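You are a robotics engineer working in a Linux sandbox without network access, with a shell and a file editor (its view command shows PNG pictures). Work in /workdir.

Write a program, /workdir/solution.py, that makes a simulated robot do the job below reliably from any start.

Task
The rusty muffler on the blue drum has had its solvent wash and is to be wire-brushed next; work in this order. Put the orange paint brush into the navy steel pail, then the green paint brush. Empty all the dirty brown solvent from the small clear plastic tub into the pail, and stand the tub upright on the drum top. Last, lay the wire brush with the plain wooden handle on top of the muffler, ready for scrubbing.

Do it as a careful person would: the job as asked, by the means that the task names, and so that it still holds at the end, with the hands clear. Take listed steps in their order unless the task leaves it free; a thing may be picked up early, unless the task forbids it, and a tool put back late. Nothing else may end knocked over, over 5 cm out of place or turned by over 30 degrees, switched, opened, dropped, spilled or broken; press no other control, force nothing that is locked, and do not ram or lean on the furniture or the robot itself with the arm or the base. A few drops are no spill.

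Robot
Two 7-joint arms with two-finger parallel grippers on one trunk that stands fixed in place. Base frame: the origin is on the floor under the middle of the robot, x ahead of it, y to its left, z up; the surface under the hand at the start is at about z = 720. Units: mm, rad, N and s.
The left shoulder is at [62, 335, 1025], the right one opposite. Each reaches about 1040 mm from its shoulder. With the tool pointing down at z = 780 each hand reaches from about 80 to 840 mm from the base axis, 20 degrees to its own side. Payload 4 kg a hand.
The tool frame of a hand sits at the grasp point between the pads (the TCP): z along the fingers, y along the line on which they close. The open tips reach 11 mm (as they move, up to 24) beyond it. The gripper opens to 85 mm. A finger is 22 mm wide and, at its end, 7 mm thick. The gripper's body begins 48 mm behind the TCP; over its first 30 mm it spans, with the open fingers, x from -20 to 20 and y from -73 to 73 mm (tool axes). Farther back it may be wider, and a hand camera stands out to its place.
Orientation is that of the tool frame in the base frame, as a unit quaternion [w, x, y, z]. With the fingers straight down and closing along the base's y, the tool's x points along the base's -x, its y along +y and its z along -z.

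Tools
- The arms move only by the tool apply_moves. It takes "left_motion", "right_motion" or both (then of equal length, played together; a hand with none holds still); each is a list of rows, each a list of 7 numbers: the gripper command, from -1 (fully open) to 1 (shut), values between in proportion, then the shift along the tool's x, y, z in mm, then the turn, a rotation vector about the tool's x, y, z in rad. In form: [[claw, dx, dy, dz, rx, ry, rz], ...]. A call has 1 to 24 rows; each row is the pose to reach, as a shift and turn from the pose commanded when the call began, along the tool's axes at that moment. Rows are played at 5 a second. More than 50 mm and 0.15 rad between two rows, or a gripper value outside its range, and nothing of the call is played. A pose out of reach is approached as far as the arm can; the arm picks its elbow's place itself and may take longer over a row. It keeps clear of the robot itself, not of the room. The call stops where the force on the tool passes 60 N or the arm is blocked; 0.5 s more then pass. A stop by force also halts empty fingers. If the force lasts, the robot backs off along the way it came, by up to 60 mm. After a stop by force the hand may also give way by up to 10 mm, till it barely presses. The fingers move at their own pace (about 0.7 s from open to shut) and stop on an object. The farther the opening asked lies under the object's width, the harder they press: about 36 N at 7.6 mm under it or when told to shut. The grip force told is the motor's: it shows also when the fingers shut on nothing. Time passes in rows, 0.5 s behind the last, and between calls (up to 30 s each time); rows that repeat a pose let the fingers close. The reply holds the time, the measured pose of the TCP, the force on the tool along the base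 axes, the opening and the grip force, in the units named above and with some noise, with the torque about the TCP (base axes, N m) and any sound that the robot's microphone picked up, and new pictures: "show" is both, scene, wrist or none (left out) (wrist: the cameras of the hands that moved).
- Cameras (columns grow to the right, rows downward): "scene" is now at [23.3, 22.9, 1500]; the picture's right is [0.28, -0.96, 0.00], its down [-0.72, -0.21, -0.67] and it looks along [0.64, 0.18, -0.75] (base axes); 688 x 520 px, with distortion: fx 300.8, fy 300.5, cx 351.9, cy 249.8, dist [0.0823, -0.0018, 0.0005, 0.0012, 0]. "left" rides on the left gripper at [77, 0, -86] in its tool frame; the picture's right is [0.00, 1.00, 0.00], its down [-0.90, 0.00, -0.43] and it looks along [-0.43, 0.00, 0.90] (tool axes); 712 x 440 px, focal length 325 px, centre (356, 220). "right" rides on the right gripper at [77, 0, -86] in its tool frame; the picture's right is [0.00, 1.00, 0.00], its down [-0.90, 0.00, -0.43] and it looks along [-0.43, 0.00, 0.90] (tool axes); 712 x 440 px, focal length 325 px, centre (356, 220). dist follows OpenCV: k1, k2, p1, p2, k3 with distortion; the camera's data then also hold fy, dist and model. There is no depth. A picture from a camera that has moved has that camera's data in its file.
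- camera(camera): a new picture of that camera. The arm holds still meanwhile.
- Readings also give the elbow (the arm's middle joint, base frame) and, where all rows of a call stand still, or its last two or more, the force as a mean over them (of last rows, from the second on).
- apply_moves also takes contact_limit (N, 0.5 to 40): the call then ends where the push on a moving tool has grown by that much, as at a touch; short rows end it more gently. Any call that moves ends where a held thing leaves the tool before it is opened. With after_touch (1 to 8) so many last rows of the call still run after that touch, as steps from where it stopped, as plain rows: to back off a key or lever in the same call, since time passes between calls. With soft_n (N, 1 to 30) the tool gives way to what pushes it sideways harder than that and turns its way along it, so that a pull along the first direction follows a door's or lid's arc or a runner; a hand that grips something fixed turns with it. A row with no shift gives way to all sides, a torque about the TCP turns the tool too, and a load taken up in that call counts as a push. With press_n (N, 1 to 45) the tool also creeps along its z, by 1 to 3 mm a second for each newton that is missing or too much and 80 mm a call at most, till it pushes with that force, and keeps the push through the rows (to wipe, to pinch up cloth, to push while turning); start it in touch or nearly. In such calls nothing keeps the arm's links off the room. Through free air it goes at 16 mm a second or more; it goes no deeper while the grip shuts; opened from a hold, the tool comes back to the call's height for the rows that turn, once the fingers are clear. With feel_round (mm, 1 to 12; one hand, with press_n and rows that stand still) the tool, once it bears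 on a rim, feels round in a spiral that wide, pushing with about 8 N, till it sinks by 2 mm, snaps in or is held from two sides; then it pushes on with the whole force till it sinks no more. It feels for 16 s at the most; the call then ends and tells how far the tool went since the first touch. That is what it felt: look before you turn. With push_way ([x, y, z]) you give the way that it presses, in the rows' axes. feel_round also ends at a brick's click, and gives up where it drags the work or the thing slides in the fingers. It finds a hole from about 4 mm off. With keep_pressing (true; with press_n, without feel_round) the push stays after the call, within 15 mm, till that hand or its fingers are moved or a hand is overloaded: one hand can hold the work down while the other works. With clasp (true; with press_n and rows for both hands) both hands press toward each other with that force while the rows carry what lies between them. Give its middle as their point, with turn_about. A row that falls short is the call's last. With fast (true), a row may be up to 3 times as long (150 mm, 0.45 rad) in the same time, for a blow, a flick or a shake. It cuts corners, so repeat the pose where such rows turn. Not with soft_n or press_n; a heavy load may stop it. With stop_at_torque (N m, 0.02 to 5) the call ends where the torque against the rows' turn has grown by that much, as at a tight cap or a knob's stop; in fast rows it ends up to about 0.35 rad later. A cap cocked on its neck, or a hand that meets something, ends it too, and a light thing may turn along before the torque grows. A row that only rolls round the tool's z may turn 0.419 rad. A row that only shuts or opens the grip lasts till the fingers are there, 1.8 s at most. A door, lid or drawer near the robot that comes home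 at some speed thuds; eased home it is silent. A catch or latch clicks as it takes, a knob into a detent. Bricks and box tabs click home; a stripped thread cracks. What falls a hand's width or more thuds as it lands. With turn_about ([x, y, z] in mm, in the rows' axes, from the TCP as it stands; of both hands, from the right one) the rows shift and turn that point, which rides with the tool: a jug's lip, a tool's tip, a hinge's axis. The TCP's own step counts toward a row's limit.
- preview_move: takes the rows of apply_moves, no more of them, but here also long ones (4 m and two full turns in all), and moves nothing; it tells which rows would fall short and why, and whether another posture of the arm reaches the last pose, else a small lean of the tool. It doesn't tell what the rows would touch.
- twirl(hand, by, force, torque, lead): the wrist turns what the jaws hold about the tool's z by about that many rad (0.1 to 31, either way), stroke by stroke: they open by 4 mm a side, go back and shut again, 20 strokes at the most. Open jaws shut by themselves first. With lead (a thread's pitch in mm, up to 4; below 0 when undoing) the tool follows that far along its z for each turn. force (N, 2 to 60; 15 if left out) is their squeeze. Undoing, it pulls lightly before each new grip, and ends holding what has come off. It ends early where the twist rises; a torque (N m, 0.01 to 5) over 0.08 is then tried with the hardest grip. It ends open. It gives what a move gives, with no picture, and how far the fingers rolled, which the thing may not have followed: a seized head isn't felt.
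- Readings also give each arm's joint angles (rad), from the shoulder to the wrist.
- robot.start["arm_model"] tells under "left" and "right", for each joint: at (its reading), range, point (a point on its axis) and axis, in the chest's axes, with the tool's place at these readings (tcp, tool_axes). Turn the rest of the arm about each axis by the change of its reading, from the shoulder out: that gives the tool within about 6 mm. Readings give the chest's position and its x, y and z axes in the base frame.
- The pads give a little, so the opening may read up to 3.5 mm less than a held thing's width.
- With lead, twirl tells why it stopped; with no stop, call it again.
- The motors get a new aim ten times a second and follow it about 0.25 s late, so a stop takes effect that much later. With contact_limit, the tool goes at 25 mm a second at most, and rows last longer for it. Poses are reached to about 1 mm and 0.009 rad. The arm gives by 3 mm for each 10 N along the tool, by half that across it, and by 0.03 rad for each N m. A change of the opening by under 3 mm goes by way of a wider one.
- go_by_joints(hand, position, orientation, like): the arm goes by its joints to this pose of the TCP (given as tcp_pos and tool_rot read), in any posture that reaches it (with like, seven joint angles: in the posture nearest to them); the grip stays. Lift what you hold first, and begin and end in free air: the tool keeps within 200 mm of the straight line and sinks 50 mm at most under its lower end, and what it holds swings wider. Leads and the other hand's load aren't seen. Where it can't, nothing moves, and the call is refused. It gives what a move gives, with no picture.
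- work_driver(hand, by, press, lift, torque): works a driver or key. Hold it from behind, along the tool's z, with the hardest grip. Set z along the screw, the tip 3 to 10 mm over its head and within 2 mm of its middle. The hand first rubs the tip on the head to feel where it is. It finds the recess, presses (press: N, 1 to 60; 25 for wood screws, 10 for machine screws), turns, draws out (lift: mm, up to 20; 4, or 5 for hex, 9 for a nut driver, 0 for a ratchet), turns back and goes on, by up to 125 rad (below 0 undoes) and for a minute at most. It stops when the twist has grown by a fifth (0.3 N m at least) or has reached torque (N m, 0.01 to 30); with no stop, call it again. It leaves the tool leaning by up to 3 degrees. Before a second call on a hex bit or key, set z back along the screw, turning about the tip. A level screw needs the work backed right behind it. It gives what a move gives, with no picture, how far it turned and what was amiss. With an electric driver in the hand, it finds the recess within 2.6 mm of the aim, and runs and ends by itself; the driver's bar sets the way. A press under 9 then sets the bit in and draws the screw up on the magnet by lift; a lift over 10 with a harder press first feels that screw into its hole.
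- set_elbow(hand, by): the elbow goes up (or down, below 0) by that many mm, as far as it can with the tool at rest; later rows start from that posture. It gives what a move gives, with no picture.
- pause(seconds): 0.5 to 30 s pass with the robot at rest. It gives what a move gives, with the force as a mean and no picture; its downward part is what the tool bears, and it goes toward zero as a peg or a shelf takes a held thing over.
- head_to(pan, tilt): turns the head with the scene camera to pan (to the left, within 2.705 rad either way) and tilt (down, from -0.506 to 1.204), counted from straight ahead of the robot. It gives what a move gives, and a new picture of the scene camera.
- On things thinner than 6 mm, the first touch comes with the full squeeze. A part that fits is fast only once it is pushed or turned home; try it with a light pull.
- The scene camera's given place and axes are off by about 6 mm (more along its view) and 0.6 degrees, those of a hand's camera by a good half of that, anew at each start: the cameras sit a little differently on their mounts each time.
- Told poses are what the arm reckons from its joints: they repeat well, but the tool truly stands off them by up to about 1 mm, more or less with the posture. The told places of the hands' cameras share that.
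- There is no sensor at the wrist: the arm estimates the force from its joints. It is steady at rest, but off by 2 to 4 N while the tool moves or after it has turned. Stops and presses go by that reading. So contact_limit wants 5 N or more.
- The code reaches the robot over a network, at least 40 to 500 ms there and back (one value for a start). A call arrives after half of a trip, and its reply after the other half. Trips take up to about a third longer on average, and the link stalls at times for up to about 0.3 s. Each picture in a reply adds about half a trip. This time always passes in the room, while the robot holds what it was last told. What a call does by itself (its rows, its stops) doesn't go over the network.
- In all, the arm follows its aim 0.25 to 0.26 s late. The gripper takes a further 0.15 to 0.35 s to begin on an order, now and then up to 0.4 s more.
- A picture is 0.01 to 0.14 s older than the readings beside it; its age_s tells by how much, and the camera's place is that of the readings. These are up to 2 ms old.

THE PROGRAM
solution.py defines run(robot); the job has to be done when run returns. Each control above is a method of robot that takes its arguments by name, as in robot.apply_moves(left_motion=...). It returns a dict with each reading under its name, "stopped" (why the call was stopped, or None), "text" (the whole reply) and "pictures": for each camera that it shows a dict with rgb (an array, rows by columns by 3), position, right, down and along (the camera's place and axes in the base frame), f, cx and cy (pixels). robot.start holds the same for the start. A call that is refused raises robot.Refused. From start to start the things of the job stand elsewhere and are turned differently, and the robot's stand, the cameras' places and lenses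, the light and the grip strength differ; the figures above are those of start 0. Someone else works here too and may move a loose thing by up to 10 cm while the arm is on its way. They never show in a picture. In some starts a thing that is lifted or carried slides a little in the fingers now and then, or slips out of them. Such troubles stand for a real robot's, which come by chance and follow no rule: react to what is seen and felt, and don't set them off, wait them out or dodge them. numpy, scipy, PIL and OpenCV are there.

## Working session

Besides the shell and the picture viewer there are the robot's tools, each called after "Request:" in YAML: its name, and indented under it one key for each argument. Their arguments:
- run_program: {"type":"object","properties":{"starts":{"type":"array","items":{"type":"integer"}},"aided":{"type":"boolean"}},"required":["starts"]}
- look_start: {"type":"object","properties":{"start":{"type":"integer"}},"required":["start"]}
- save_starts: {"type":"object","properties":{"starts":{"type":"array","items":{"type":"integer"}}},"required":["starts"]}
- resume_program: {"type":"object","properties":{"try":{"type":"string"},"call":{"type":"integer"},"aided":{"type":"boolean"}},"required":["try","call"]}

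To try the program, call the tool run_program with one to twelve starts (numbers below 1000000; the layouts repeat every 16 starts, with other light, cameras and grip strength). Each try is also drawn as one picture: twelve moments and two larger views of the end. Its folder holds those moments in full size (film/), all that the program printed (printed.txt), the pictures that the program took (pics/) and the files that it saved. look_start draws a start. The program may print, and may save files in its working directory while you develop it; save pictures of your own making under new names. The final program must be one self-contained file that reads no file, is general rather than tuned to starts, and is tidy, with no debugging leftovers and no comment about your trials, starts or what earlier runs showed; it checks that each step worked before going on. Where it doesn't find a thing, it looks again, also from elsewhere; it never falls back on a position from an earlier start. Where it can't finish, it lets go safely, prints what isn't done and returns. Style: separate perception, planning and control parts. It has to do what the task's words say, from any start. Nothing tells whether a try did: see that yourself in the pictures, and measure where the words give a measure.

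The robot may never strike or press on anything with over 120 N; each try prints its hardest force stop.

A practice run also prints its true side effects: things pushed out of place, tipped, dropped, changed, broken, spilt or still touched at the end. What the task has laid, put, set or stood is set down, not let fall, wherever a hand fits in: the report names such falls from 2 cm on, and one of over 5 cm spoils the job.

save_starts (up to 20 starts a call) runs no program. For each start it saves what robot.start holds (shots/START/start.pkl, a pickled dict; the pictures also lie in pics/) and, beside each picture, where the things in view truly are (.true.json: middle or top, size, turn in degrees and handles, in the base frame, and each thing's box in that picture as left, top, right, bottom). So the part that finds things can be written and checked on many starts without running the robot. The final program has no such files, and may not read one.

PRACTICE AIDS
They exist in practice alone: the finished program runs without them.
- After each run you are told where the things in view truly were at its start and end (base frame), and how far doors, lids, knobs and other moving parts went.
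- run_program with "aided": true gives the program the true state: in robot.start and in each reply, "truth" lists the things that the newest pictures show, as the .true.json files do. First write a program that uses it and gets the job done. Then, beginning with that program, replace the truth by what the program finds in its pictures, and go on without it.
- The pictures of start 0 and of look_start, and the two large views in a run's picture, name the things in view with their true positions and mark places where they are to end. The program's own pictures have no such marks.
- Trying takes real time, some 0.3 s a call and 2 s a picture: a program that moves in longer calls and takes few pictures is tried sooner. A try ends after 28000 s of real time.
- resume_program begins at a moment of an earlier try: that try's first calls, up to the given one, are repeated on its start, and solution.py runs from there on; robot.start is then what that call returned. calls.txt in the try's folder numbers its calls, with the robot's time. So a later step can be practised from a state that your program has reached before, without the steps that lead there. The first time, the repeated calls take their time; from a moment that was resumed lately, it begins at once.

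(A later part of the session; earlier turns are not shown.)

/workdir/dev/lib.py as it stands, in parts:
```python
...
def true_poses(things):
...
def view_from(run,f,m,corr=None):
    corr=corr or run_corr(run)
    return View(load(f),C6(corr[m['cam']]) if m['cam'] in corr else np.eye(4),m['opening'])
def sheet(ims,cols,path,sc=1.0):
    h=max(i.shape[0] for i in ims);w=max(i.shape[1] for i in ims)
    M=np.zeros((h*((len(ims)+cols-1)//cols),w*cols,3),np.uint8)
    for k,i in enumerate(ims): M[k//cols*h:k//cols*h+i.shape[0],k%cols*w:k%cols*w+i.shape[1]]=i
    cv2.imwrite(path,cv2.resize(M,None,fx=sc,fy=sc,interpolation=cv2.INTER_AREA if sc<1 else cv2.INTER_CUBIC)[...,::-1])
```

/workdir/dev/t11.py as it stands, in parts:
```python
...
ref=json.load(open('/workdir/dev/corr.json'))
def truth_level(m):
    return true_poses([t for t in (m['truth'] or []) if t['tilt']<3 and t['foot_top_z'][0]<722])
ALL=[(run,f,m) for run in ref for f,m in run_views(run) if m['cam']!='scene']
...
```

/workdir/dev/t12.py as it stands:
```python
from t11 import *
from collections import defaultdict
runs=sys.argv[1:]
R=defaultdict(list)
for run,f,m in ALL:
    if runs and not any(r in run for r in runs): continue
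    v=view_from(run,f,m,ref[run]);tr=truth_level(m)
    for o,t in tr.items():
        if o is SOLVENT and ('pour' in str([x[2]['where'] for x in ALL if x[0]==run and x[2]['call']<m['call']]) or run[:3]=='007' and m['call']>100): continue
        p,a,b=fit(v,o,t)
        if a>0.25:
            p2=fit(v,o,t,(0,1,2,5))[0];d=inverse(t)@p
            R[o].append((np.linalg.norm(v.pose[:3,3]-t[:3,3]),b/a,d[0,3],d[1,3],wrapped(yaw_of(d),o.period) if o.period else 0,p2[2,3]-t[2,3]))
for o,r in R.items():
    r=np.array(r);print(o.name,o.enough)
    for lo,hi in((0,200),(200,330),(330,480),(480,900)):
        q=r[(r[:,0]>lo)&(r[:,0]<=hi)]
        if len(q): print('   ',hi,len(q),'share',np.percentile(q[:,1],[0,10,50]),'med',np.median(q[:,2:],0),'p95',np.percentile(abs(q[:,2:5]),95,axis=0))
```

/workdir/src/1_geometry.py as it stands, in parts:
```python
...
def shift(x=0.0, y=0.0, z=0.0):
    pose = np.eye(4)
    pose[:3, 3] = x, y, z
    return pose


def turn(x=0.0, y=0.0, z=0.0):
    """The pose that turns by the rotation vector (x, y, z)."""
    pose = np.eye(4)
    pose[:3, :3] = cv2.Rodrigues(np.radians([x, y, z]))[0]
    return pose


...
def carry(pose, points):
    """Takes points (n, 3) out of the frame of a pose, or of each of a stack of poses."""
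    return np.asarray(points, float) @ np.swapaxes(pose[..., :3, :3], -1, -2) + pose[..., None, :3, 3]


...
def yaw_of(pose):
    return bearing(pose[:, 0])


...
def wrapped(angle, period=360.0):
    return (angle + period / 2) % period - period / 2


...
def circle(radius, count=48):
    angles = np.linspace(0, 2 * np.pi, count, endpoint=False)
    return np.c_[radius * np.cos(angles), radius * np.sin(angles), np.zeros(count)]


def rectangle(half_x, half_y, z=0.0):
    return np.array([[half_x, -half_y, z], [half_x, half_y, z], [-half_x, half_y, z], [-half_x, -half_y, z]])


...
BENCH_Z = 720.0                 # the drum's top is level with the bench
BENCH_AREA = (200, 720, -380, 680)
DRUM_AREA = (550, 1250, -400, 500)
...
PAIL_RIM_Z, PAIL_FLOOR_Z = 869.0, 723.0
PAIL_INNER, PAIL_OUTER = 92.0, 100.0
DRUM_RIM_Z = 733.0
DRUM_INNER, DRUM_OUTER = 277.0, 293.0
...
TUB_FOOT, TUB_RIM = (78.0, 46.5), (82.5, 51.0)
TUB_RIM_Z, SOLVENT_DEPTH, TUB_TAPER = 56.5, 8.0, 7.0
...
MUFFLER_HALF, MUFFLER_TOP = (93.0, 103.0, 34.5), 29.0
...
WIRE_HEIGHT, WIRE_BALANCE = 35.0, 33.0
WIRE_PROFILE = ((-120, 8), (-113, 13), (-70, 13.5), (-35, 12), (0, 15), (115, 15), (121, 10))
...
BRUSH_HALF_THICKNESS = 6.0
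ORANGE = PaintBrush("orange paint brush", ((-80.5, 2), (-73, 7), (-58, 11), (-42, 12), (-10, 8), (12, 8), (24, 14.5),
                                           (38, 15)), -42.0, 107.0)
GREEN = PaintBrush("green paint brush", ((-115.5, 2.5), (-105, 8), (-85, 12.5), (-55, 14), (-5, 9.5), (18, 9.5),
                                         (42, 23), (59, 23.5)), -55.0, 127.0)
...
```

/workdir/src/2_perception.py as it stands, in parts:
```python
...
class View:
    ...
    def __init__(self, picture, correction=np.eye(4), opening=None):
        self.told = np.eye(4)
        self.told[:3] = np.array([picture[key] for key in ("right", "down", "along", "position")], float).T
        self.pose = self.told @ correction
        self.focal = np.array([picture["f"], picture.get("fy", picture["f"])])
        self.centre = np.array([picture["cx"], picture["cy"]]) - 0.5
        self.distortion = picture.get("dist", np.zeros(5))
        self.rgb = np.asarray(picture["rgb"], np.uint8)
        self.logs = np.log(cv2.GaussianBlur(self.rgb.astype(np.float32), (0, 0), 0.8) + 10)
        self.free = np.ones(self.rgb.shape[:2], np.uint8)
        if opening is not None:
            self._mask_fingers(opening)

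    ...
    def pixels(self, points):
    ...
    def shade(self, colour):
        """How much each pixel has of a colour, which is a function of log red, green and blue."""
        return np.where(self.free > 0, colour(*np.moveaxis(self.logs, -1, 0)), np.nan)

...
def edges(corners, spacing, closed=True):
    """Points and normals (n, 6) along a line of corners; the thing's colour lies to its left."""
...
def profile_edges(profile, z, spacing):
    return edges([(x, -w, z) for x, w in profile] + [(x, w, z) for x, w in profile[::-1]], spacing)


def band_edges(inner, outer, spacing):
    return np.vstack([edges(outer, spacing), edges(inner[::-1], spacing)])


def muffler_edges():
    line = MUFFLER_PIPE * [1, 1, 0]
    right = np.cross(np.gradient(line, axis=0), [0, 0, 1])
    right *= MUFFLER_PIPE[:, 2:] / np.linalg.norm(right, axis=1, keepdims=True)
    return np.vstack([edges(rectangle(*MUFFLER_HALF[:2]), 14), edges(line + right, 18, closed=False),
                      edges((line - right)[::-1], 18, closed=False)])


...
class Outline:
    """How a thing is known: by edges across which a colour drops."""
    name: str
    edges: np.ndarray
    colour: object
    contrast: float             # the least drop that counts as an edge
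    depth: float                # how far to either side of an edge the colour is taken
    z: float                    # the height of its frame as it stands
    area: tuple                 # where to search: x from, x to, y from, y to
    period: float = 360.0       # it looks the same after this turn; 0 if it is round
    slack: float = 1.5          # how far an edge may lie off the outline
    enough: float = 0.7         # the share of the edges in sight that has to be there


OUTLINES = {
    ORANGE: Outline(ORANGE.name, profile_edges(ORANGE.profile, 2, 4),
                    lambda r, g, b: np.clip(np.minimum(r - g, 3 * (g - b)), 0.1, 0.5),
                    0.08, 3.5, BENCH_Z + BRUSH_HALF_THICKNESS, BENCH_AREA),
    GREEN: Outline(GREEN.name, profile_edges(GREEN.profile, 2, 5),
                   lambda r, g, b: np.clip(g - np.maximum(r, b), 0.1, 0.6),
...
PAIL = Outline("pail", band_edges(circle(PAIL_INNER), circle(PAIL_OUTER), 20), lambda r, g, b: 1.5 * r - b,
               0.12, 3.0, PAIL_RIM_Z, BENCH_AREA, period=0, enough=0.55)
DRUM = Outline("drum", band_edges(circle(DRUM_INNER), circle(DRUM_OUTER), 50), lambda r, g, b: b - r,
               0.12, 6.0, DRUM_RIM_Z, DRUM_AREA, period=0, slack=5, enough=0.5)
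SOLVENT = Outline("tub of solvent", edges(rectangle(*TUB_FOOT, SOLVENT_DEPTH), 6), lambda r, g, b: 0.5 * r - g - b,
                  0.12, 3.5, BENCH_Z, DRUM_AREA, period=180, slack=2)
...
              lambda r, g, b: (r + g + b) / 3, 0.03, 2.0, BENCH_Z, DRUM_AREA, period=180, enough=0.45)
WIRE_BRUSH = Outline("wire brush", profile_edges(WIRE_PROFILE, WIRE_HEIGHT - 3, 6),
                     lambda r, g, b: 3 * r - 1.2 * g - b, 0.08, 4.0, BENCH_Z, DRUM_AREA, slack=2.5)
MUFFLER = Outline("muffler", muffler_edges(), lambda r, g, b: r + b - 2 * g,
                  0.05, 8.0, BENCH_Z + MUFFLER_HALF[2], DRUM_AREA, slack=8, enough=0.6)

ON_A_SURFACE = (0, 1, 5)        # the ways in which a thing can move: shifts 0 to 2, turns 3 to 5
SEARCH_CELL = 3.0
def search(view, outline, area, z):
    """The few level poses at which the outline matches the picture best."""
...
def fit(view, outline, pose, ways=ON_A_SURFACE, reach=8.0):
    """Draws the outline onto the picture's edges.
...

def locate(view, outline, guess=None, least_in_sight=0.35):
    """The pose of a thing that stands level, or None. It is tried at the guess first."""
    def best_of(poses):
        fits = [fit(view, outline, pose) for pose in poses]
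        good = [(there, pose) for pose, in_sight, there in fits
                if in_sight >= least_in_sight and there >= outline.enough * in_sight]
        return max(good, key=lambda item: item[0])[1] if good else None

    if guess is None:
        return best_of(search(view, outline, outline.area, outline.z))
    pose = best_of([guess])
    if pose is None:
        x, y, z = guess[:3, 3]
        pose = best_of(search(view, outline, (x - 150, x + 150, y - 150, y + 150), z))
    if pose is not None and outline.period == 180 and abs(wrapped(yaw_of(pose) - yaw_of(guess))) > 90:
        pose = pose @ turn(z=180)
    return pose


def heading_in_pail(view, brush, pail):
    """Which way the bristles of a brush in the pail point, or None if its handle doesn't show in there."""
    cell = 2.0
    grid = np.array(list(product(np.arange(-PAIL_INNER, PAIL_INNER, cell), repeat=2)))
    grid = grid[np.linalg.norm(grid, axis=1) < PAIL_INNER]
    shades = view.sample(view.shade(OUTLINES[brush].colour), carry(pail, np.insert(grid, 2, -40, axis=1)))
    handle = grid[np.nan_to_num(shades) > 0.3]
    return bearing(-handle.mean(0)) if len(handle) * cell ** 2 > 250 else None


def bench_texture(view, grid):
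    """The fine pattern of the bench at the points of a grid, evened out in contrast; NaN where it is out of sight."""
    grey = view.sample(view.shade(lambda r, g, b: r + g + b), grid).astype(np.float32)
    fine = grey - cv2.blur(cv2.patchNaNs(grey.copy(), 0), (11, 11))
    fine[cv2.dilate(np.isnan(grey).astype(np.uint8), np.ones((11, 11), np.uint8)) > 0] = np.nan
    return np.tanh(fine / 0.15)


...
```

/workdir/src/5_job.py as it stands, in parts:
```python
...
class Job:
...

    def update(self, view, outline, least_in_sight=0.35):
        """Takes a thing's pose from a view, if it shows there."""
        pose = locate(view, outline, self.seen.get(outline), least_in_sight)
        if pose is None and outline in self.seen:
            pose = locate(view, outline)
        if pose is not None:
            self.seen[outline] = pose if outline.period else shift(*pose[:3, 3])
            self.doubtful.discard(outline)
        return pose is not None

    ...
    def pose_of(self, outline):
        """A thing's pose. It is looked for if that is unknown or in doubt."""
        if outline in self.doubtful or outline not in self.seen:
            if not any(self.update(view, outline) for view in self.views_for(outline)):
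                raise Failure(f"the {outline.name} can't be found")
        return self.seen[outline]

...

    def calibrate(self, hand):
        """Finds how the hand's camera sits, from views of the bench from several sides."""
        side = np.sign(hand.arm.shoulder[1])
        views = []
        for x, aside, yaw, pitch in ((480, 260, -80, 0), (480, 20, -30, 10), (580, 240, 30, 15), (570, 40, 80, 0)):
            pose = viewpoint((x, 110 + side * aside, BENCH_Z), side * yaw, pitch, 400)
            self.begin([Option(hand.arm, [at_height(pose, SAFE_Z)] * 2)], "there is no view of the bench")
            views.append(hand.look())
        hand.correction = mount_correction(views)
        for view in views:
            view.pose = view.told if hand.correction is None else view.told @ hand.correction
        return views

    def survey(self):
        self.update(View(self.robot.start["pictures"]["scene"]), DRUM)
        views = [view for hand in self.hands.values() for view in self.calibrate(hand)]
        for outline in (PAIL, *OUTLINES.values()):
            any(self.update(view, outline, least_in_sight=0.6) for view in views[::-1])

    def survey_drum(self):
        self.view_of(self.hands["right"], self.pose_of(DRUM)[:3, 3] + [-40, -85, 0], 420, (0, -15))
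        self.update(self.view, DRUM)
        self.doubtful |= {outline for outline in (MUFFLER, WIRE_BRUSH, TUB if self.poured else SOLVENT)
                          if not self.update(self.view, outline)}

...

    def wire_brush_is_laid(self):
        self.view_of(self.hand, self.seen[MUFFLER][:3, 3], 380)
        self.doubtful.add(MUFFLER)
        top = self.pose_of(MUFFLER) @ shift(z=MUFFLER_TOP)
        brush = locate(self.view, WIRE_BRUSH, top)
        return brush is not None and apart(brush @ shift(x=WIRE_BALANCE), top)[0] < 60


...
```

View /tmp/a.png

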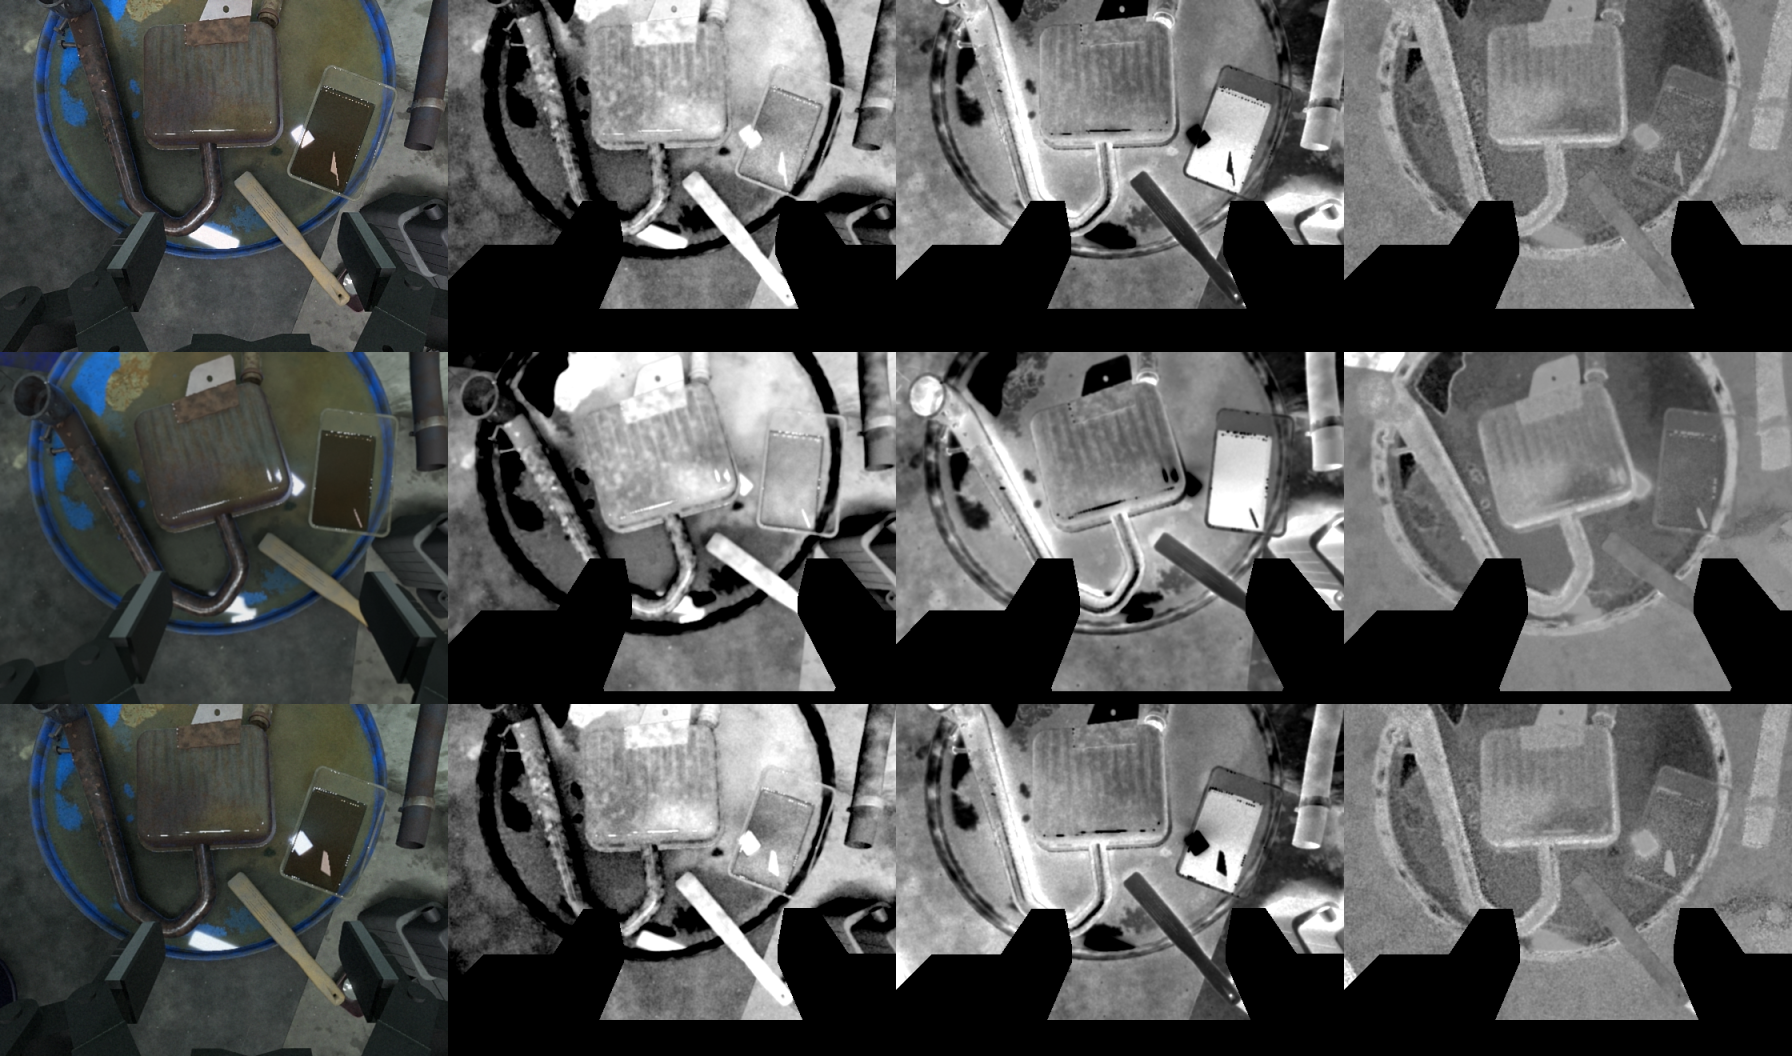

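```bash
cd /workdir; python3 - <<'E'
p='src/2_perception.py'; s=open(p).read()
s=s.replace("slack: float = 1.5 ","slack: float = 2.5 ").replace("period=180, slack=2)","period=180, slack=3.5)").replace("BENCH_Z, DRUM_AREA, slack=2.5)","BENCH_Z, DRUM_AREA)")
s=s.replace("period=180, enough=0.45)","period=180, slack=1.5, enough=0.6)").replace("period=0, enough=0.55)","period=0, enough=0.65)")
i=s.index('def locate');j=s.index('def heading_in_pail')
s=s[:i]+'''def locate(view, outline, guess=None, least_in_sight=0.6):
    """The pose of a thing that stands level, or None. With a guess, it is sought only there and nearby."""
    def best_of(poses, enough):
        fits = [fit(view, outline, pose) for pose in poses]
        good = [(there - 0.5 * in_sight, pose) for pose, in_sight, there in fits
                if in_sight >= least_in_sight and there >= enough * in_sight]
        return max(good, key=lambda item: item[0])[1] if good else None

    if guess is None:
        return best_of(search(view, outline, outline.area, outline.z), outline.enough)
    pose = best_of([guess], (1 + outline.enough) / 2)
    if pose is None:
        x, y, z = guess[:3, 3]
        pose = best_of([guess] + search(view, outline, (x - 130, x + 130, y - 130, y + 130), z), outline.enough)
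    if pose is not None and outline.period == 180 and abs(wrapped(yaw_of(pose) - yaw_of(guess))) > 90:
        pose = pose @ turn(z=180)
    return pose


'''+s[j:]
open(p,'w').write(s)
p='src/5_job.py'; s=open(p).read()
s=s.replace("def update(self, view, outline, least_in_sight=0.35)","def update(self, view, outline, least_in_sight=0.6)").replace("self.update(view, outline, least_in_sight=0.6)","self.update(view, outline)")
s=s.replace("[-40, -85, 0], 420, (0, -15))\n        self.update(self.view, DRUM)","[-80, -95, 0], 450, (0, -15))\n        self.update(self.view, DRUM, least_in_sight=0.3)")
open(p,'w').write(s)
E
cat > dev/t14.py <<'E'
from t11 import *
from collections import defaultdict
R=defaultdict(list);seenp=[]
for run,f,m in ALL:
    if sys.argv[1:] and not any(r in run for r in sys.argv[1:]): continue
    if not('calibrate' in m['where'] or 'view_of' in m['where']): continue
    if any(r==run and np.linalg.norm(np.subtract(p,m['pos']))<15 for r,p in seenp): continue
    seenp.append((run,m['pos']))
    v=view_from(run,f,m,ref[run]);tr=truth_level(m);al=true_poses(m['truth'])
    drum='survey_drum' in m['where'] or 'wire_brush_is_laid' in m['where']
    for o in ((MUFFLER,WIRE_BRUSH,SOLVENT,TUB) if drum else (PAIL,*OUTLINES.values())):
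        ok=lambda p:o in al and np.linalg.norm((p-al[o])[:2,3])<20 and (not o.period or abs(wrapped(yaw_of(p)-yaw_of(al[o]),o.period))<10)
        fits=[fit(v,o,p) for p in search(v,o,o.area,o.z)]
        tp=[b/a for p,a,b in fits if ok(p) and a>.6];fp=[(round(b/a,2),run[4:],f[-14:-4],p[:2,3].round().tolist(),round(yaw_of(p)-yaw_of(al[o])) if o in al else None) for p,a,b in fits if not ok(p) and a>.6]
        if o in tr and fit(v,o,tr[o])[1]>.65: R[o,'tp'].append(max(tp,default=0))
        if fp: R[o,'fp' if tp else 'alone'].append(max(fp))
for (o,k),r in sorted(R.items(),key=lambda x:x[0][0].name):
    print(o.name,k,len(r),np.round(sorted(r)[:8],2).tolist() if k=='tp' else sorted(r)[::-1][:3])
E
python3 dev/t14.py
```

```text
green paint brush alone 24 [(np.float64(0.43), 'start1', 's/013_left', [401.0, 107.0], 177), (np.float64(0.42), 'start3', 's/034_left', [441.0, 82.0], 184), (np.float64(0.41), 'start1', 's/010_left', [393.0, 43.0], -12)]
green paint brush tp 70 [0.83, 0.92, 0.95, 0.96, 0.96, 0.96, 0.96, 0.96]
green paint brush fp 72 [(np.float64(0.68), 'start3', '/018_right', [427.0, 64.0], 180), (np.float64(0.6), 'start2', 's/032_left', [324.0, 15.0], 180), (np.float64(0.59), 'start2', 's/034_left', [324.0, 14.0], 180)]
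muffler tp 5 [0.81, 0.84, 0.85, 0.86, 0.88]
muffler fp 5 [(np.float64(0.62), 'start0', '/106_right', [926.0, 89.0], -180), (np.float64(0.61), 'start5', '/179_right', [925.0, 90.0], -180), (np.float64(0.57), 'start0', '/163_right', [926.0, 89.0], -179)]
orange paint brush alone 21 [(np.float64(0.81), 'start4', '/018_right', [591.0, -326.0], 136), (np.float64(0.54), 'start1', 's/013_left', [581.0, -262.0], -47), (np.float64(0.5), 'start4', 's/004_left', [482.0, 179.0], 182)]
orange paint brush tp 70 [0.68, 0.72, 0.72, 0.73, 0.77, 0.79, 0.79, 0.82]
orange paint brush fp 80 [(np.float64(0.8), 'start3', '/018_right', [589.0, -323.0], 131), (np.float64(0.72), 'start2', '/026_right', [531.0, -166.0], -173), (np.float64(0.72), 'start0', 's/007_left', [550.0, 21.0], 180)]
pail tp 43 [0.89, 0.91, 0.95, 0.95, 0.98, 0.98, 0.99, 0.99]
pail alone 31 [(np.float64(0.38), 'start3', 's/013_left', [681.0, 199.0], 0), (np.float64(0.32), 'start1', '/025_right', [533.0, -112.0], 0), (np.float64(0.31), 'start5', '/038_right', [657.0, -330.0], 0)]
tub tp 5 [0.76, 0.78, 0.79, 0.79, 0.87]
tub fp 5 [(np.float64(0.56), 'start5', '/179_right', [937.0, 83.0], 26), (np.float64(0.54), 'start5', '/204_right', [937.0, 83.0], 25), (np.float64(0.52), 'start0', '/163_right', [895.0, 97.0], 114)]
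tub of solvent tp 5 [0.0, 0.85, 0.9, 0.92, 0.94]
tub of solvent fp 4 [(np.float64(0.56), 'start1', '/100_right', [829.0, -322.0], 148), (np.float64(0.56), 'start0', '/106_right', [859.0, -116.0], 155), (np.float64(0.52), 'start5', '/179_right', [905.0, -315.0], 139)]
tub of solvent alone 1 [(np.float64(0.44), 'start0', '/163_right', [816.0, 239.0], 33)]
wire brush tp 4 [0.99, 0.99, 1.0, 1.0]
wire brush fp 4 [(np.float64(0.84), 'start5', '/179_right', [757.0, -110.0], -178), (np.float64(0.78), 'start5', '/204_right', [857.0, 246.0], -21), (np.float64(0.71), 'start0', '/106_right', [858.0, 244.0], -21)]
wire brush alone 1 [(np.float64(0.78), 'start1', '/100_right', [808.0, 247.0], -21)]
```

```bash
cd /workdir; cat > dev/t15.py <<'E'
from t11 import *
o=OUTLINES[ORANGE];L=[]
for run,f,m in ALL:
    if not('calibrate' in m['where']): continue
    v=view_from(run,f,m,ref[run]);tr=truth_level(m)
    if o in tr:
        p,a,b=fit(v,o,tr[o])
        if a>.9:L.append((b/a,v,p))
    if run=='008_start4' and '018_r' in f: FP=(0,v,fit(v,o,shift(591,-326,726)@turn(z=136-93))[0])
L.sort(key=lambda x:x[0]);ims=[]
for q,v,p in L[:5]+[FP]:
    c=v.pixels(carry(p,[[0,0,0]]))[0];print(q,np.linalg.norm(v.pose[:3,3]-p[:3,3]))
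    M=np.array([[4,0,220-4*c[0]],[0,4,220-4*c[1]]])
    ims.append(cv2.warpAffine(v.rgb,M,(440,440)))
    s=np.nan_to_num(v.shade(o.colour))*400;s=cv2.warpAffine(np.repeat(s.astype(np.uint8)[...,None],3,2),M,(440,440))
    for u in v.pixels(carry(p,o.edges[:,:3])): cv2.circle(s,tuple((M@np.r_[u,1]).round().astype(int).tolist()),1,(255,0,0),-1)
    ims.append(s)
sheet(ims,4,'/tmp/a.png',0.8)
E
python3 dev/t15.py
```

```text
0.7575757575757576 518.0326911739971
0.7887323943661971 461.91369441092525
0.7887323943661971 487.67198897328757
0.8028169014084507 572.3018278472757
0.8873239436619719 446.007918653929
0 582.9828562807164
```

View /tmp/a.png

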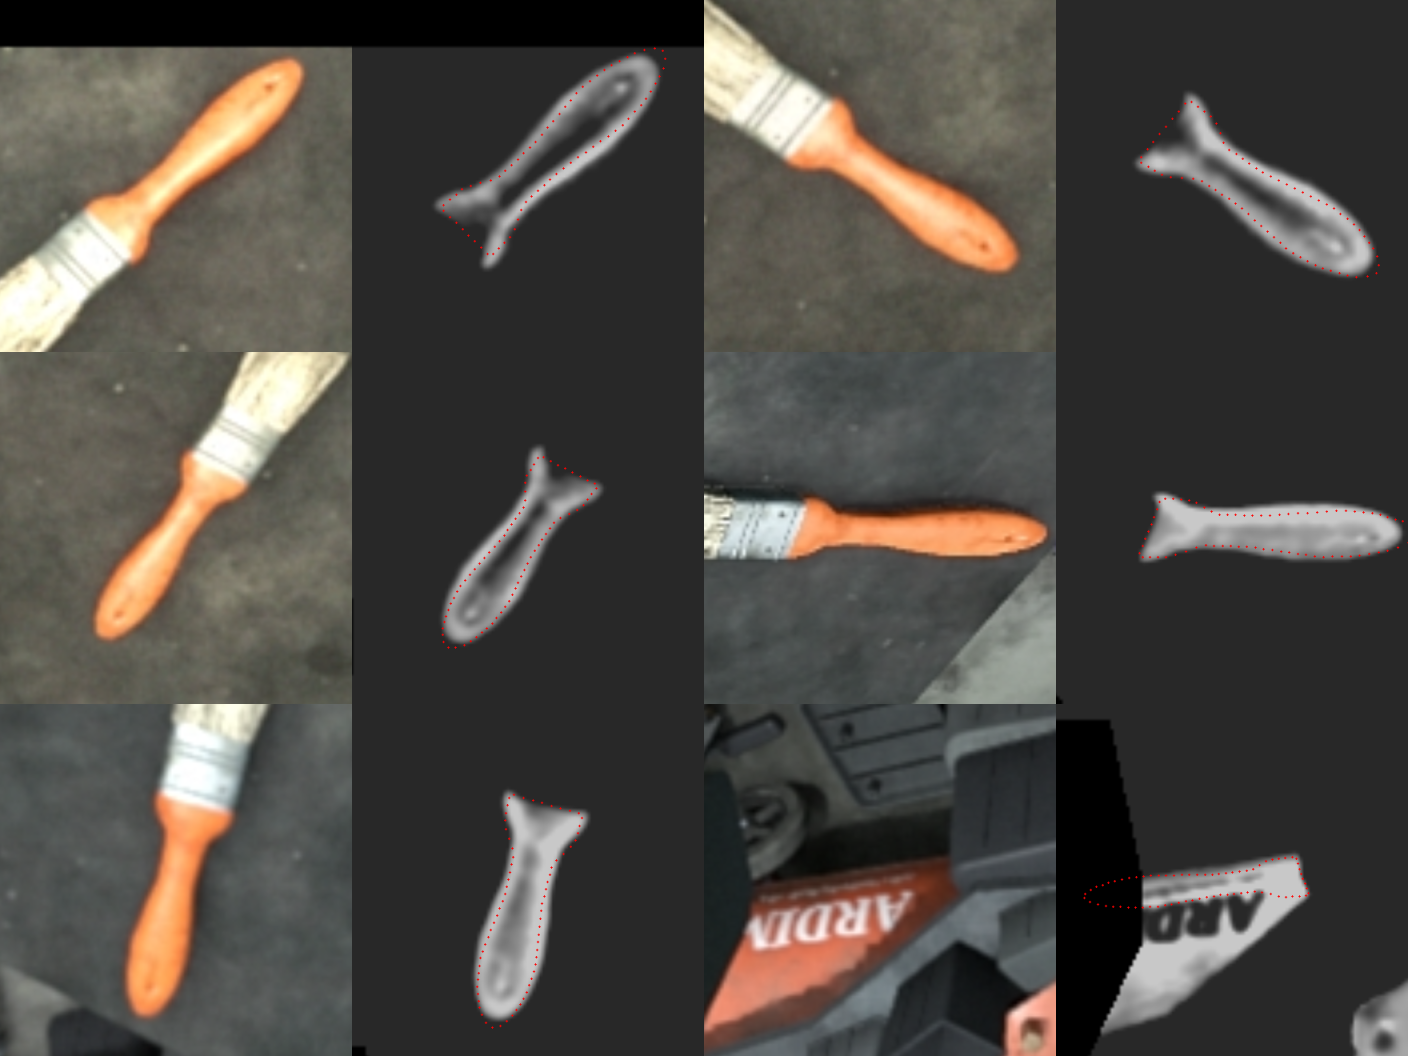

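```bash
cd /workdir; python3 - <<'E'
p='src/2_perception.py'; s=open(p).read()
s=s.replace("self.logs = np.log(cv2.GaussianBlur(self.rgb.astype(np.float32), (0, 0), 0.8) + 10)","self.smooth = (cv2.GaussianBlur(self.rgb.astype(np.float32), (0, 0), 0.8) + 10) / 255")
s=s.replace("which is a function of log red, green and blue","which is a function of red, green and blue").replace("np.moveaxis(self.logs, -1, 0)","np.moveaxis(self.smooth, -1, 0)")
s=s.replace("enough: float = 0.7 ","enough: float = 0.8 ")
i=s.index('OUTLINES = {');j=s.index('ON_A_SURFACE =')
s=s[:i]+'''def brightness(r, g, b):
    return np.log(r * g * b) / 3


OUTLINES = {
    ORANGE: Outline(ORANGE.name, profile_edges(ORANGE.profile, 2, 4),
                    lambda r, g, b: np.maximum(np.minimum(r - b, 2 * (r - g)), 0.04),
                    0.06, 3.5, BENCH_Z + BRUSH_HALF_THICKNESS, BENCH_AREA),
    GREEN: Outline(GREEN.name, profile_edges(GREEN.profile, 2, 5),
                   lambda r, g, b: np.maximum(1.3 * (g - np.maximum(r, b)), 0.04),
                   0.06, 3.5, BENCH_Z + BRUSH_HALF_THICKNESS, BENCH_AREA),
}
PAIL = Outline("pail", band_edges(circle(PAIL_INNER), circle(PAIL_OUTER), 20), lambda r, g, b: np.log(r ** 1.5 / b),
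               0.12, 3.0, PAIL_RIM_Z, BENCH_AREA, period=0, enough=0.6)
DRUM = Outline("drum", band_edges(circle(DRUM_INNER), circle(DRUM_OUTER), 50), lambda r, g, b: np.log(b / r),
               0.12, 6.0, DRUM_RIM_Z, DRUM_AREA, period=0, slack=5, enough=0.5)
SOLVENT = Outline("tub of solvent", edges(rectangle(*TUB_FOOT, SOLVENT_DEPTH), 6),
                  lambda r, g, b: np.log(r ** 0.5 / g / b),
                  0.12, 3.5, BENCH_Z, DRUM_AREA, period=180, slack=3.5, enough=0.7)
TUB = Outline("tub", band_edges(rectangle(*np.add(TUB_RIM, 0.5), TUB_RIM_Z),
                                rectangle(*np.add(TUB_RIM, 5.5), TUB_RIM_Z), 8), brightness,
              0.03, 2.0, BENCH_Z, DRUM_AREA, period=180, slack=1.5, enough=0.6)
WIRE_BRUSH = Outline("wire brush", profile_edges(WIRE_PROFILE, WIRE_HEIGHT - 3, 6),
                     lambda r, g, b: np.log(r ** 3 / g ** 1.2 / b), 0.15, 4.0, BENCH_Z, DRUM_AREA)
MUFFLER = Outline("muffler", muffler_edges(), lambda r, g, b: np.log(r * b / g ** 2),
                  0.05, 8.0, BENCH_Z + MUFFLER_HALF[2], DRUM_AREA, slack=8, enough=0.68)

'''+s[j:]
s=s.replace("view.shade(lambda r, g, b: r + g + b)","view.shade(brightness)").replace("np.tanh(fine / 0.15)","np.tanh(fine / 0.05)")
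s=s.replace("np.nan_to_num(shades) > 0.3]","np.nan_to_num(shades) > 0.2]")
open(p,'w').write(s)
E
python3 dev/t14.py | sed 's/np.float64//g'; python3 dev/t12.py | grep -A4 -E "brush"
```

```text
green paint brush alone 26 [((0.49), 'start3', 's/034_left', [435.0, 74.0], 181), ((0.49), 'start2', 's/043_left', [338.0, -67.0], 177), ((0.47), 'start1', 's/013_left', [399.0, 100.0], 180)]
green paint brush tp 70 [0.93, 0.93, 0.94, 0.95, 0.96, 0.96, 0.96, 0.98]
green paint brush fp 73 [((0.68), 'start5', 's/069_left', [422.0, -57.0], 177), ((0.68), 'start3', '/018_right', [431.0, 67.0], 180), ((0.63), 'start6', '/018_right', [447.0, 35.0], 180)]
muffler tp 5 [0.81, 0.84, 0.85, 0.86, 0.88]
muffler fp 5 [((0.62), 'start0', '/106_right', [926.0, 89.0], -180), ((0.61), 'start5', '/179_right', [925.0, 90.0], -180), ((0.57), 'start0', '/163_right', [926.0, 89.0], -179)]
orange paint brush alone 23 [((0.67), 'start1', 's/013_left', [612.0, -242.0], 142), ((0.64), 'start6', 's/004_left', [365.0, 589.0], -247), ((0.58), 'start1', 's/004_left', [427.0, 584.0], 27)]
orange paint brush tp 70 [0.86, 0.87, 0.87, 0.89, 0.89, 0.9, 0.92, 0.93]
orange paint brush fp 80 [((0.9), 'start0', 's/007_left', [550.0, 22.0], 180), ((0.73), 'start3', 's/034_left', [499.0, 73.0], 180), ((0.71), 'start4', 's/052_left', [479.0, 113.0], 178)]
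pail tp 43 [0.89, 0.91, 0.95, 0.95, 0.98, 0.98, 0.99, 0.99]
pail alone 31 [((0.38), 'start3', 's/013_left', [681.0, 199.0], 0), ((0.32), 'start1', '/025_right', [533.0, -112.0], 0), ((0.31), 'start5', '/038_right', [657.0, -330.0], 0)]
tub tp 5 [0.76, 0.78, 0.79, 0.79, 0.87]
tub fp 5 [((0.56), 'start5', '/179_right', [937.0, 83.0], 26), ((0.54), 'start5', '/204_right', [937.0, 83.0], 25), ((0.52), 'start0', '/163_right', [895.0, 97.0], 114)]
tub of solvent tp 5 [0.0, 0.85, 0.9, 0.92, 0.94]
tub of solvent fp 4 [((0.56), 'start1', '/100_right', [829.0, -322.0], 148), ((0.56), 'start0', '/106_right', [859.0, -116.0], 155), ((0.52), 'start5', '/179_right', [905.0, -315.0], 139)]
tub of solvent alone 1 [((0.44), 'start0', '/163_right', [816.0, 239.0], 33)]
wire brush tp 4 [0.99, 0.99, 1.0, 1.0]
wire brush fp 4 [((0.84), 'start5', '/179_right', [757.0, -110.0], -178), ((0.83), 'start5', '/204_right', [757.0, -110.0], -178), ((0.72), 'start0', '/106_right', [858.0, 244.0], -21)]
wire brush alone 1 [((0.84), 'start1', '/100_right', [723.0, -80.0], 1)]
orange paint brush 0.8
    200 15 share [0.9 0.9 1. ] med [ 0.1  0.4 -0.  -0.2] p95 [1.5 1.4 0.6]
    330 14 share [1. 1. 1.] med [-1.6  0.5 -0.3 -1.5] p95 [2.1 1.6 0.5]
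    480 45 share [0.8 0.9 1. ] med [-2.7 -0.8 -0.1 -6.3] p95 [4.3 2.7 0.5]
    900 67 share [0.9 0.9 1. ] med [-3.5  0.1 -0.4  0.2] p95 [6.  2.2 0.6]
green paint brush 0.8
    200 9 share [1. 1. 1.] med [ 0.9  0.3 -0.1 -0. ] p95 [2.  1.3 0.5]
    330 33 share [0.7 0.9 1. ] med [-0.6 -0.1 -0.   1.5] p95 [2.6 1.3 1.3]
    480 43 share [0.9 1.  1. ] med [-2.7  1.2  0.1 -6.4] p95 [5.4 3.5 0.4]
    900 132 share [1. 1. 1.] med [-1.7  0.4 -0.  -0.2] p95 [3.6 2.7 0.6]
wire brush 0.8
    200 2 share [0.9 0.9 1. ] med [ 4.5  0.2  0.2 -5.1] p95 [5.4 0.3 0.4]
    330 2 share [0.9 0.9 1. ] med [ 2.4  0.2  0.5 -3.7] p95 [3.4 0.2 0.6]
    480 36 share [0.2 0.4 1. ] med [-0.2  0.6  0.7  1.5] p95 [ 4.4 11.9  6.1]
    900 156 share [0.3 0.5 0.8] med [-1.2  3.2  0.9  5.5] p95 [4.8 7.6 4. ]
```

```bash
cd /workdir; cat > dev/lg.sh <<'E'
#!/bin/bash
# lg.sh run pattern before after
grep -B${3:-10} -A${4:-5} -m${5:-1} -E "$2" /workdir/runs/$1/log.txt | sed 's/ q \[[^]]*\]//; s/ paint brush//; s/\.0\b//g; s/^ *//; s/stopped in row/row/' | grep -v "^[0-9]* camera" | cut -c1-170
E
chmod +x dev/lg.sh; dev/lg.sh 008_start4 slipped 9 4; echo; dev/lg.sh 008_start5 slipped 9 4; echo; grep -E "in hand|STOP|text" runs/008_start5/log.txt | sed 's/ q \[[^]]*\]//; s/ paint brush//; s/\.0\b//g; s/^ *//' | cut -c1-150; echo; grep -E "in hand|STOP|text" runs/008_start{4,1}/log.txt -h | sed 's/ q \[[^]]*\]//; s/ paint brush//; s/\.0\b//g; s/^ *//' | cut -c1-150
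```

```text
> locate orange [477.5 98.1 726 yaw -94.1 slope -0] 0.78/0.96 0.0s
28 85.4 L F2 [478, 101.3, 745.7] op 46.5 f [-0.4, -1.3, 0.3] 
text ["left joints allow a turn about the tool's z of: [5.934, -2.094]"]
29 87.2 L M2 [478, 101.3, 745.7] op 17.9 f [-0.6, -1.1, 0.6] 
T orange [477, 82, 726] -94 0 [720, 733]   in hand [-17, 0, 22]
30 88.4 L M2 [478.1, 101.3, 745.7] op 17.9 f [-0.5, -1, 0.1] 
31 91 L M7 [477.8, 101.3, 786.3] op 0 f [1.4, -1.2, -0.5] STOP row 7 (left hand): the held thing left the tool; the commanded pose is now the 
T orange [477, 85, 726] -93 0 [720, 733]   in hand [-9, 0, 62]
!! SETBACK it slipped out of the fingers
32 92.6 L M2 [477.9, 101.3, 786.4] op 16 f [1.2, -0.8, -0.3] 
> cheapest 4 left cost 0.00+0.03 end [477.9 101.3 1030 yaw 85.9 slope 7.1] 0.0s
33 95.2 L M9 [477.4, 100.9, 1030.7] op 16 f [1.1, -0.6, 0.8] 
> cheapest 110 left cost 0.00+0.00 end [346.1 396.7 1064.9 yaw -58.1 slope -15] 0.0s

> locate orange [522.2 1.6 726 yaw -107 slope -0] 0.79/0.96 0.0s
43 122.3 L M2 [523.5, 2.7, 746.2] op 17.5 f [1.6, -2.1, -1.8] 
T orange [518, -15, 726] -107 0 [720, 733]   in hand [-16, 0, 22]
44 123.4 L M2 [523.5, 2.7, 746.2] op 17.5 f [1.8, -1.8, -1.7] 
45 125.5 L M7 [523.2, 2, 786.2] op 17.5 f [0.3, -1.6, -3.5] 
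T orange [518, -15, 766] -107 2 [756, 775]   in hand [-15, 0, 22]
> cheapest 33 left cost 0.60+0.10 end [466.3 330.4 792 yaw 90 slope -16.1] 0.1s
46 126.7 L M15 [523.1, 1.8, 787.8] op 0 f [1.3, -1.2, -2.7] STOP row 2 (left hand): the held thing left the tool; the commanded pose is now the 
T orange [521, -7, 726] -107 0 [720, 733]   in hand [-1, 0, 62]
!! SETBACK it slipped out of the fingers
47 128.2 L M2 [522.7, 2.1, 787.8] op 16.1 f [0.9, -1.1, -2.2] 
> cheapest 4 left cost 0.00+0.03 end [522.7 2.1 1030 yaw 72.9 slope 7] 0.0s
48 130.7 L M9 [522.9, 2, 1030.4] op 16.1 f [0.7, -0.8, -2.1] 
> cheapest 104 left cost 0.00+0.00 end [435 273.7 1064.9 yaw 58.5 slope -15] 0.0s

text ["left joints allow a turn about the tool's z of: [5.585, -1.92]"]
T orange [518, -15, 726] -107 0 [720, 733]   in hand [-16, 0, 22]
T orange [518, -15, 766] -107 2 [756, 775]   in hand [-15, 0, 22]
46 126.7 L M15 [523.1, 1.8, 787.8] op 0 f [1.3, -1.2, -2.7] STOP stopped in row 2 (left hand): the held thing left the tool; the commanded pose is now
T orange [521, -7, 726] -107 0 [720, 733]   in hand [-1, 0, 62]
text ["left joints allow a turn about the tool's z of: [5.585, -1.92]"]
T orange [522, -8, 767] -107 0 [761, 773]   in hand [-17, 0, 22]
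T orange [502, 110, 954] -101 7 [936, 971]   in hand [-17, 0, 21]
T orange [467, 319, 975] -90 48 [902, 1049]   in hand [-17, 0, 22]
T orange [467, 322, 975] -90 48 [902, 1049]   in hand [-17, -1, 22]
text ["left joints allow a turn about the tool's z of: [5.934, -2.443]"]
T orange [466, 322, 886] -90 48 [812, 960]   in hand [-17, -1, 22]
text ["left joints allow a turn about the tool's z of: [6.109, -2.269]"]
T orange [467, 323, 821] -90 48 [748, 895]   in hand [-17, 0, 22]
text ["left joints allow a turn about the tool's z of: [5.934, -2.443]"]
T orange [467, 328, 767] -90 23 [725, 810]   in hand [-17, 0, 22]
T orange [466, 328, 753] -89 16 [720, 785]   in hand [-21, -1, 35]
text ["left joints allow a turn about the tool's z of: [6.109, -1.745]"]
T green [417, -83, 726] -100 0 [720, 733]   in hand [-4, 0, 23]
T green [416, -83, 726] -100 0 [720, 733]   in hand [-5, -1, 23]
T green [417, -83, 766] -100 0 [760, 773]   in hand [-5, 0, 23]
T green [427, 9, 952] -133 3 [940, 964]   in hand [-5, -1, 23]
T green [449, 170, 977] 172 20 [930, 1024]   in hand [-6, -1, 22]
T green [472, 315, 998] 120 48 [904, 1093]   in hand [-6, 0, 23]
T green [474, 316, 999] 120 48 [905, 1094]   in hand [-6, 0, 23]
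text ["left joints allow a turn about the tool's z of: [2.967, -5.061]"]
T green [475, 316, 909] 119 48 [815, 1004]   in hand [-6, 0, 23]
text ["left joints allow a turn about the tool's z of: [2.967, -5.411]"]
T green [475, 314, 848] 122 46 [757, 939]   in hand [-3, 0, 21]
122 306.8 L F18 [469.4, 324.6, 849.7] op 20.4 f [-0.3, 0.2, -1.2] STOP stopped in row 11 (left hand): the force on the tool changed by as much as was 
T orange [472, 329, 753] -93 17 [720, 786]   in hand [-49, -4, 83]
T green [473, 318, 830] 121 40 [747, 912]   in hand [-3, 0, 21]
text ["left joints allow a turn about the tool's z of: [2.967, -5.411]"]
T orange [475, 329, 753] -95 17 [720, 786]   in hand [-34, -7, 73]
T green [471, 321, 813] 121 38 [733, 892]   in hand [-3, 0, 21]
T green [468, 322, 804] 127 40 [721, 887]   in hand [-8, 2, 28]

text ["left joints allow a turn about the tool's z of: [5.934, -2.094]"]
text ["left joints allow a turn about the tool's z of: [5.934, -2.094]"]
T orange [477, 82, 726] -94 0 [720, 733]   in hand [-17, 0, 22]
31 91 L M7 [477.8, 101.3, 786.3] op 0 f [1.4, -1.2, -0.5] STOP stopped in row 7 (left hand): the held thing left the tool; the commanded pose is now t
T orange [477, 85, 726] -93 0 [720, 733]   in hand [-9, 0, 62]
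text ["right joints allow a turn about the tool's z of: [4.189, -2.793]"]
text ["right joints allow a turn about the tool's z of: [4.189, -2.793]"]
T orange [477, 85, 726] -92 0 [720, 733]   in hand [-17, 1, 22]
T orange [476, 85, 767] -92 0 [760, 773]   in hand [-18, 0, 22]
T orange [438, 186, 956] -79 9 [935, 976]   in hand [-18, 0, 22]
T orange [381, 335, 975] -59 48 [901, 1048]   in hand [-17, 0, 21]
T orange [381, 336, 975] -59 48 [901, 1049]   in hand [-17, 0, 22]
T orange [377, 339, 976] -59 48 [902, 1050]   in hand [-18, 0, 22]
text ["right joints allow a turn about the tool's z of: [4.712, -2.094]"]
T orange [377, 339, 885] -59 48 [811, 959]   in hand [-17, 0, 22]
text ["right joints allow a turn about the tool's z of: [4.712, -2.094]"]
T orange [376, 340, 823] -59 49 [748, 897]   in hand [-16, 0, 22]
T orange [376, 340, 823] -59 49 [749, 898]   in hand [-16, 0, 22]
text ["right joints allow a turn about the tool's z of: [4.363, -2.094]"]
T orange [373, 346, 767] -60 24 [723, 810]   in hand [-15, 0, 22]
T orange [373, 343, 753] -58 17 [720, 786]   in hand [-21, -2, 35]
text ["right joints allow a turn about the tool's z of: [4.887, -2.793]"]
text ["right joints allow a turn about the tool's z of: [4.887, -2.793]"]
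T orange [473, -37, 726] -82 0 [720, 732]   in hand [-19, 0, 23]
T orange [473, -37, 766] -82 0 [760, 772]   in hand [-19, 0, 23]
T orange [433, 95, 952] -80 6 [937, 968]   in hand [-19, 0, 23]
T orange [354, 367, 975] -75 48 [901, 1049]   in hand [-19, 0, 22]
T orange [353, 367, 974] -75 48 [901, 1048]   in hand [-19, -1, 23]
T orange [348, 373, 975] -75 48 [901, 1049]   in hand [-19, 0, 23]
text ["right joints allow a turn about the tool's z of: [4.538, -2.793]"]
T orange [348, 373, 884] -75 48 [811, 958]   in hand [-19, 0, 23]
T orange [348, 373, 885] -75 48 [811, 958]   in hand [-19, 0, 22]
text ["right joints allow a turn about the tool's z of: [4.712, -2.793]"]
T orange [349, 374, 821] -75 48 [747, 895]   in hand [-19, 0, 23]
text ["right joints allow a turn about the tool's z of: [3.84, -2.443]"]
T orange [347, 380, 766] -75 24 [723, 809]   in hand [-19, 0, 23]
T orange [347, 380, 751] -76 15 [720, 782]   in hand [-23, 0, 37]
text ["left joints allow a turn about the tool's z of: [6.283, -1.92]"]
text ["left joints allow a turn about the tool's z of: [6.283, -1.92]"]
T green [399, -22, 726] -89 0 [720, 733]   in hand [-3, 1, 23]
T green [399, -22, 766] -89 0 [759, 772]   in hand [-3, 1, 22]
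T green [372, 147, 963] -58 9 [938, 988]   in hand [-3, 0, 23]
T green [335, 383, 1000] -14 48 [906, 1094]   in hand [-2, 0, 23]
T green [331, 382, 1000] -14 48 [905, 1094]   in hand [-3, 0, 22]
text ["left joints allow a turn about the tool's z of: [6.283, -1.571]"]
T green [330, 383, 911] -14 48 [817, 1004]   in hand [-2, 0, 22]
text ["left joints allow a turn about the tool's z of: [6.283, -1.571]"]
T green [332, 382, 846] -14 48 [752, 940]   in hand [-2, 0, 23]
text ["left joints allow a turn about the tool's z of: [6.283, -1.571]"]
T green [341, 379, 811] -14 41 [728, 895]   in hand [-3, 0, 23]
T green [341, 378, 804] -14 40 [721, 887]   in hand [-6, -1, 29]
```

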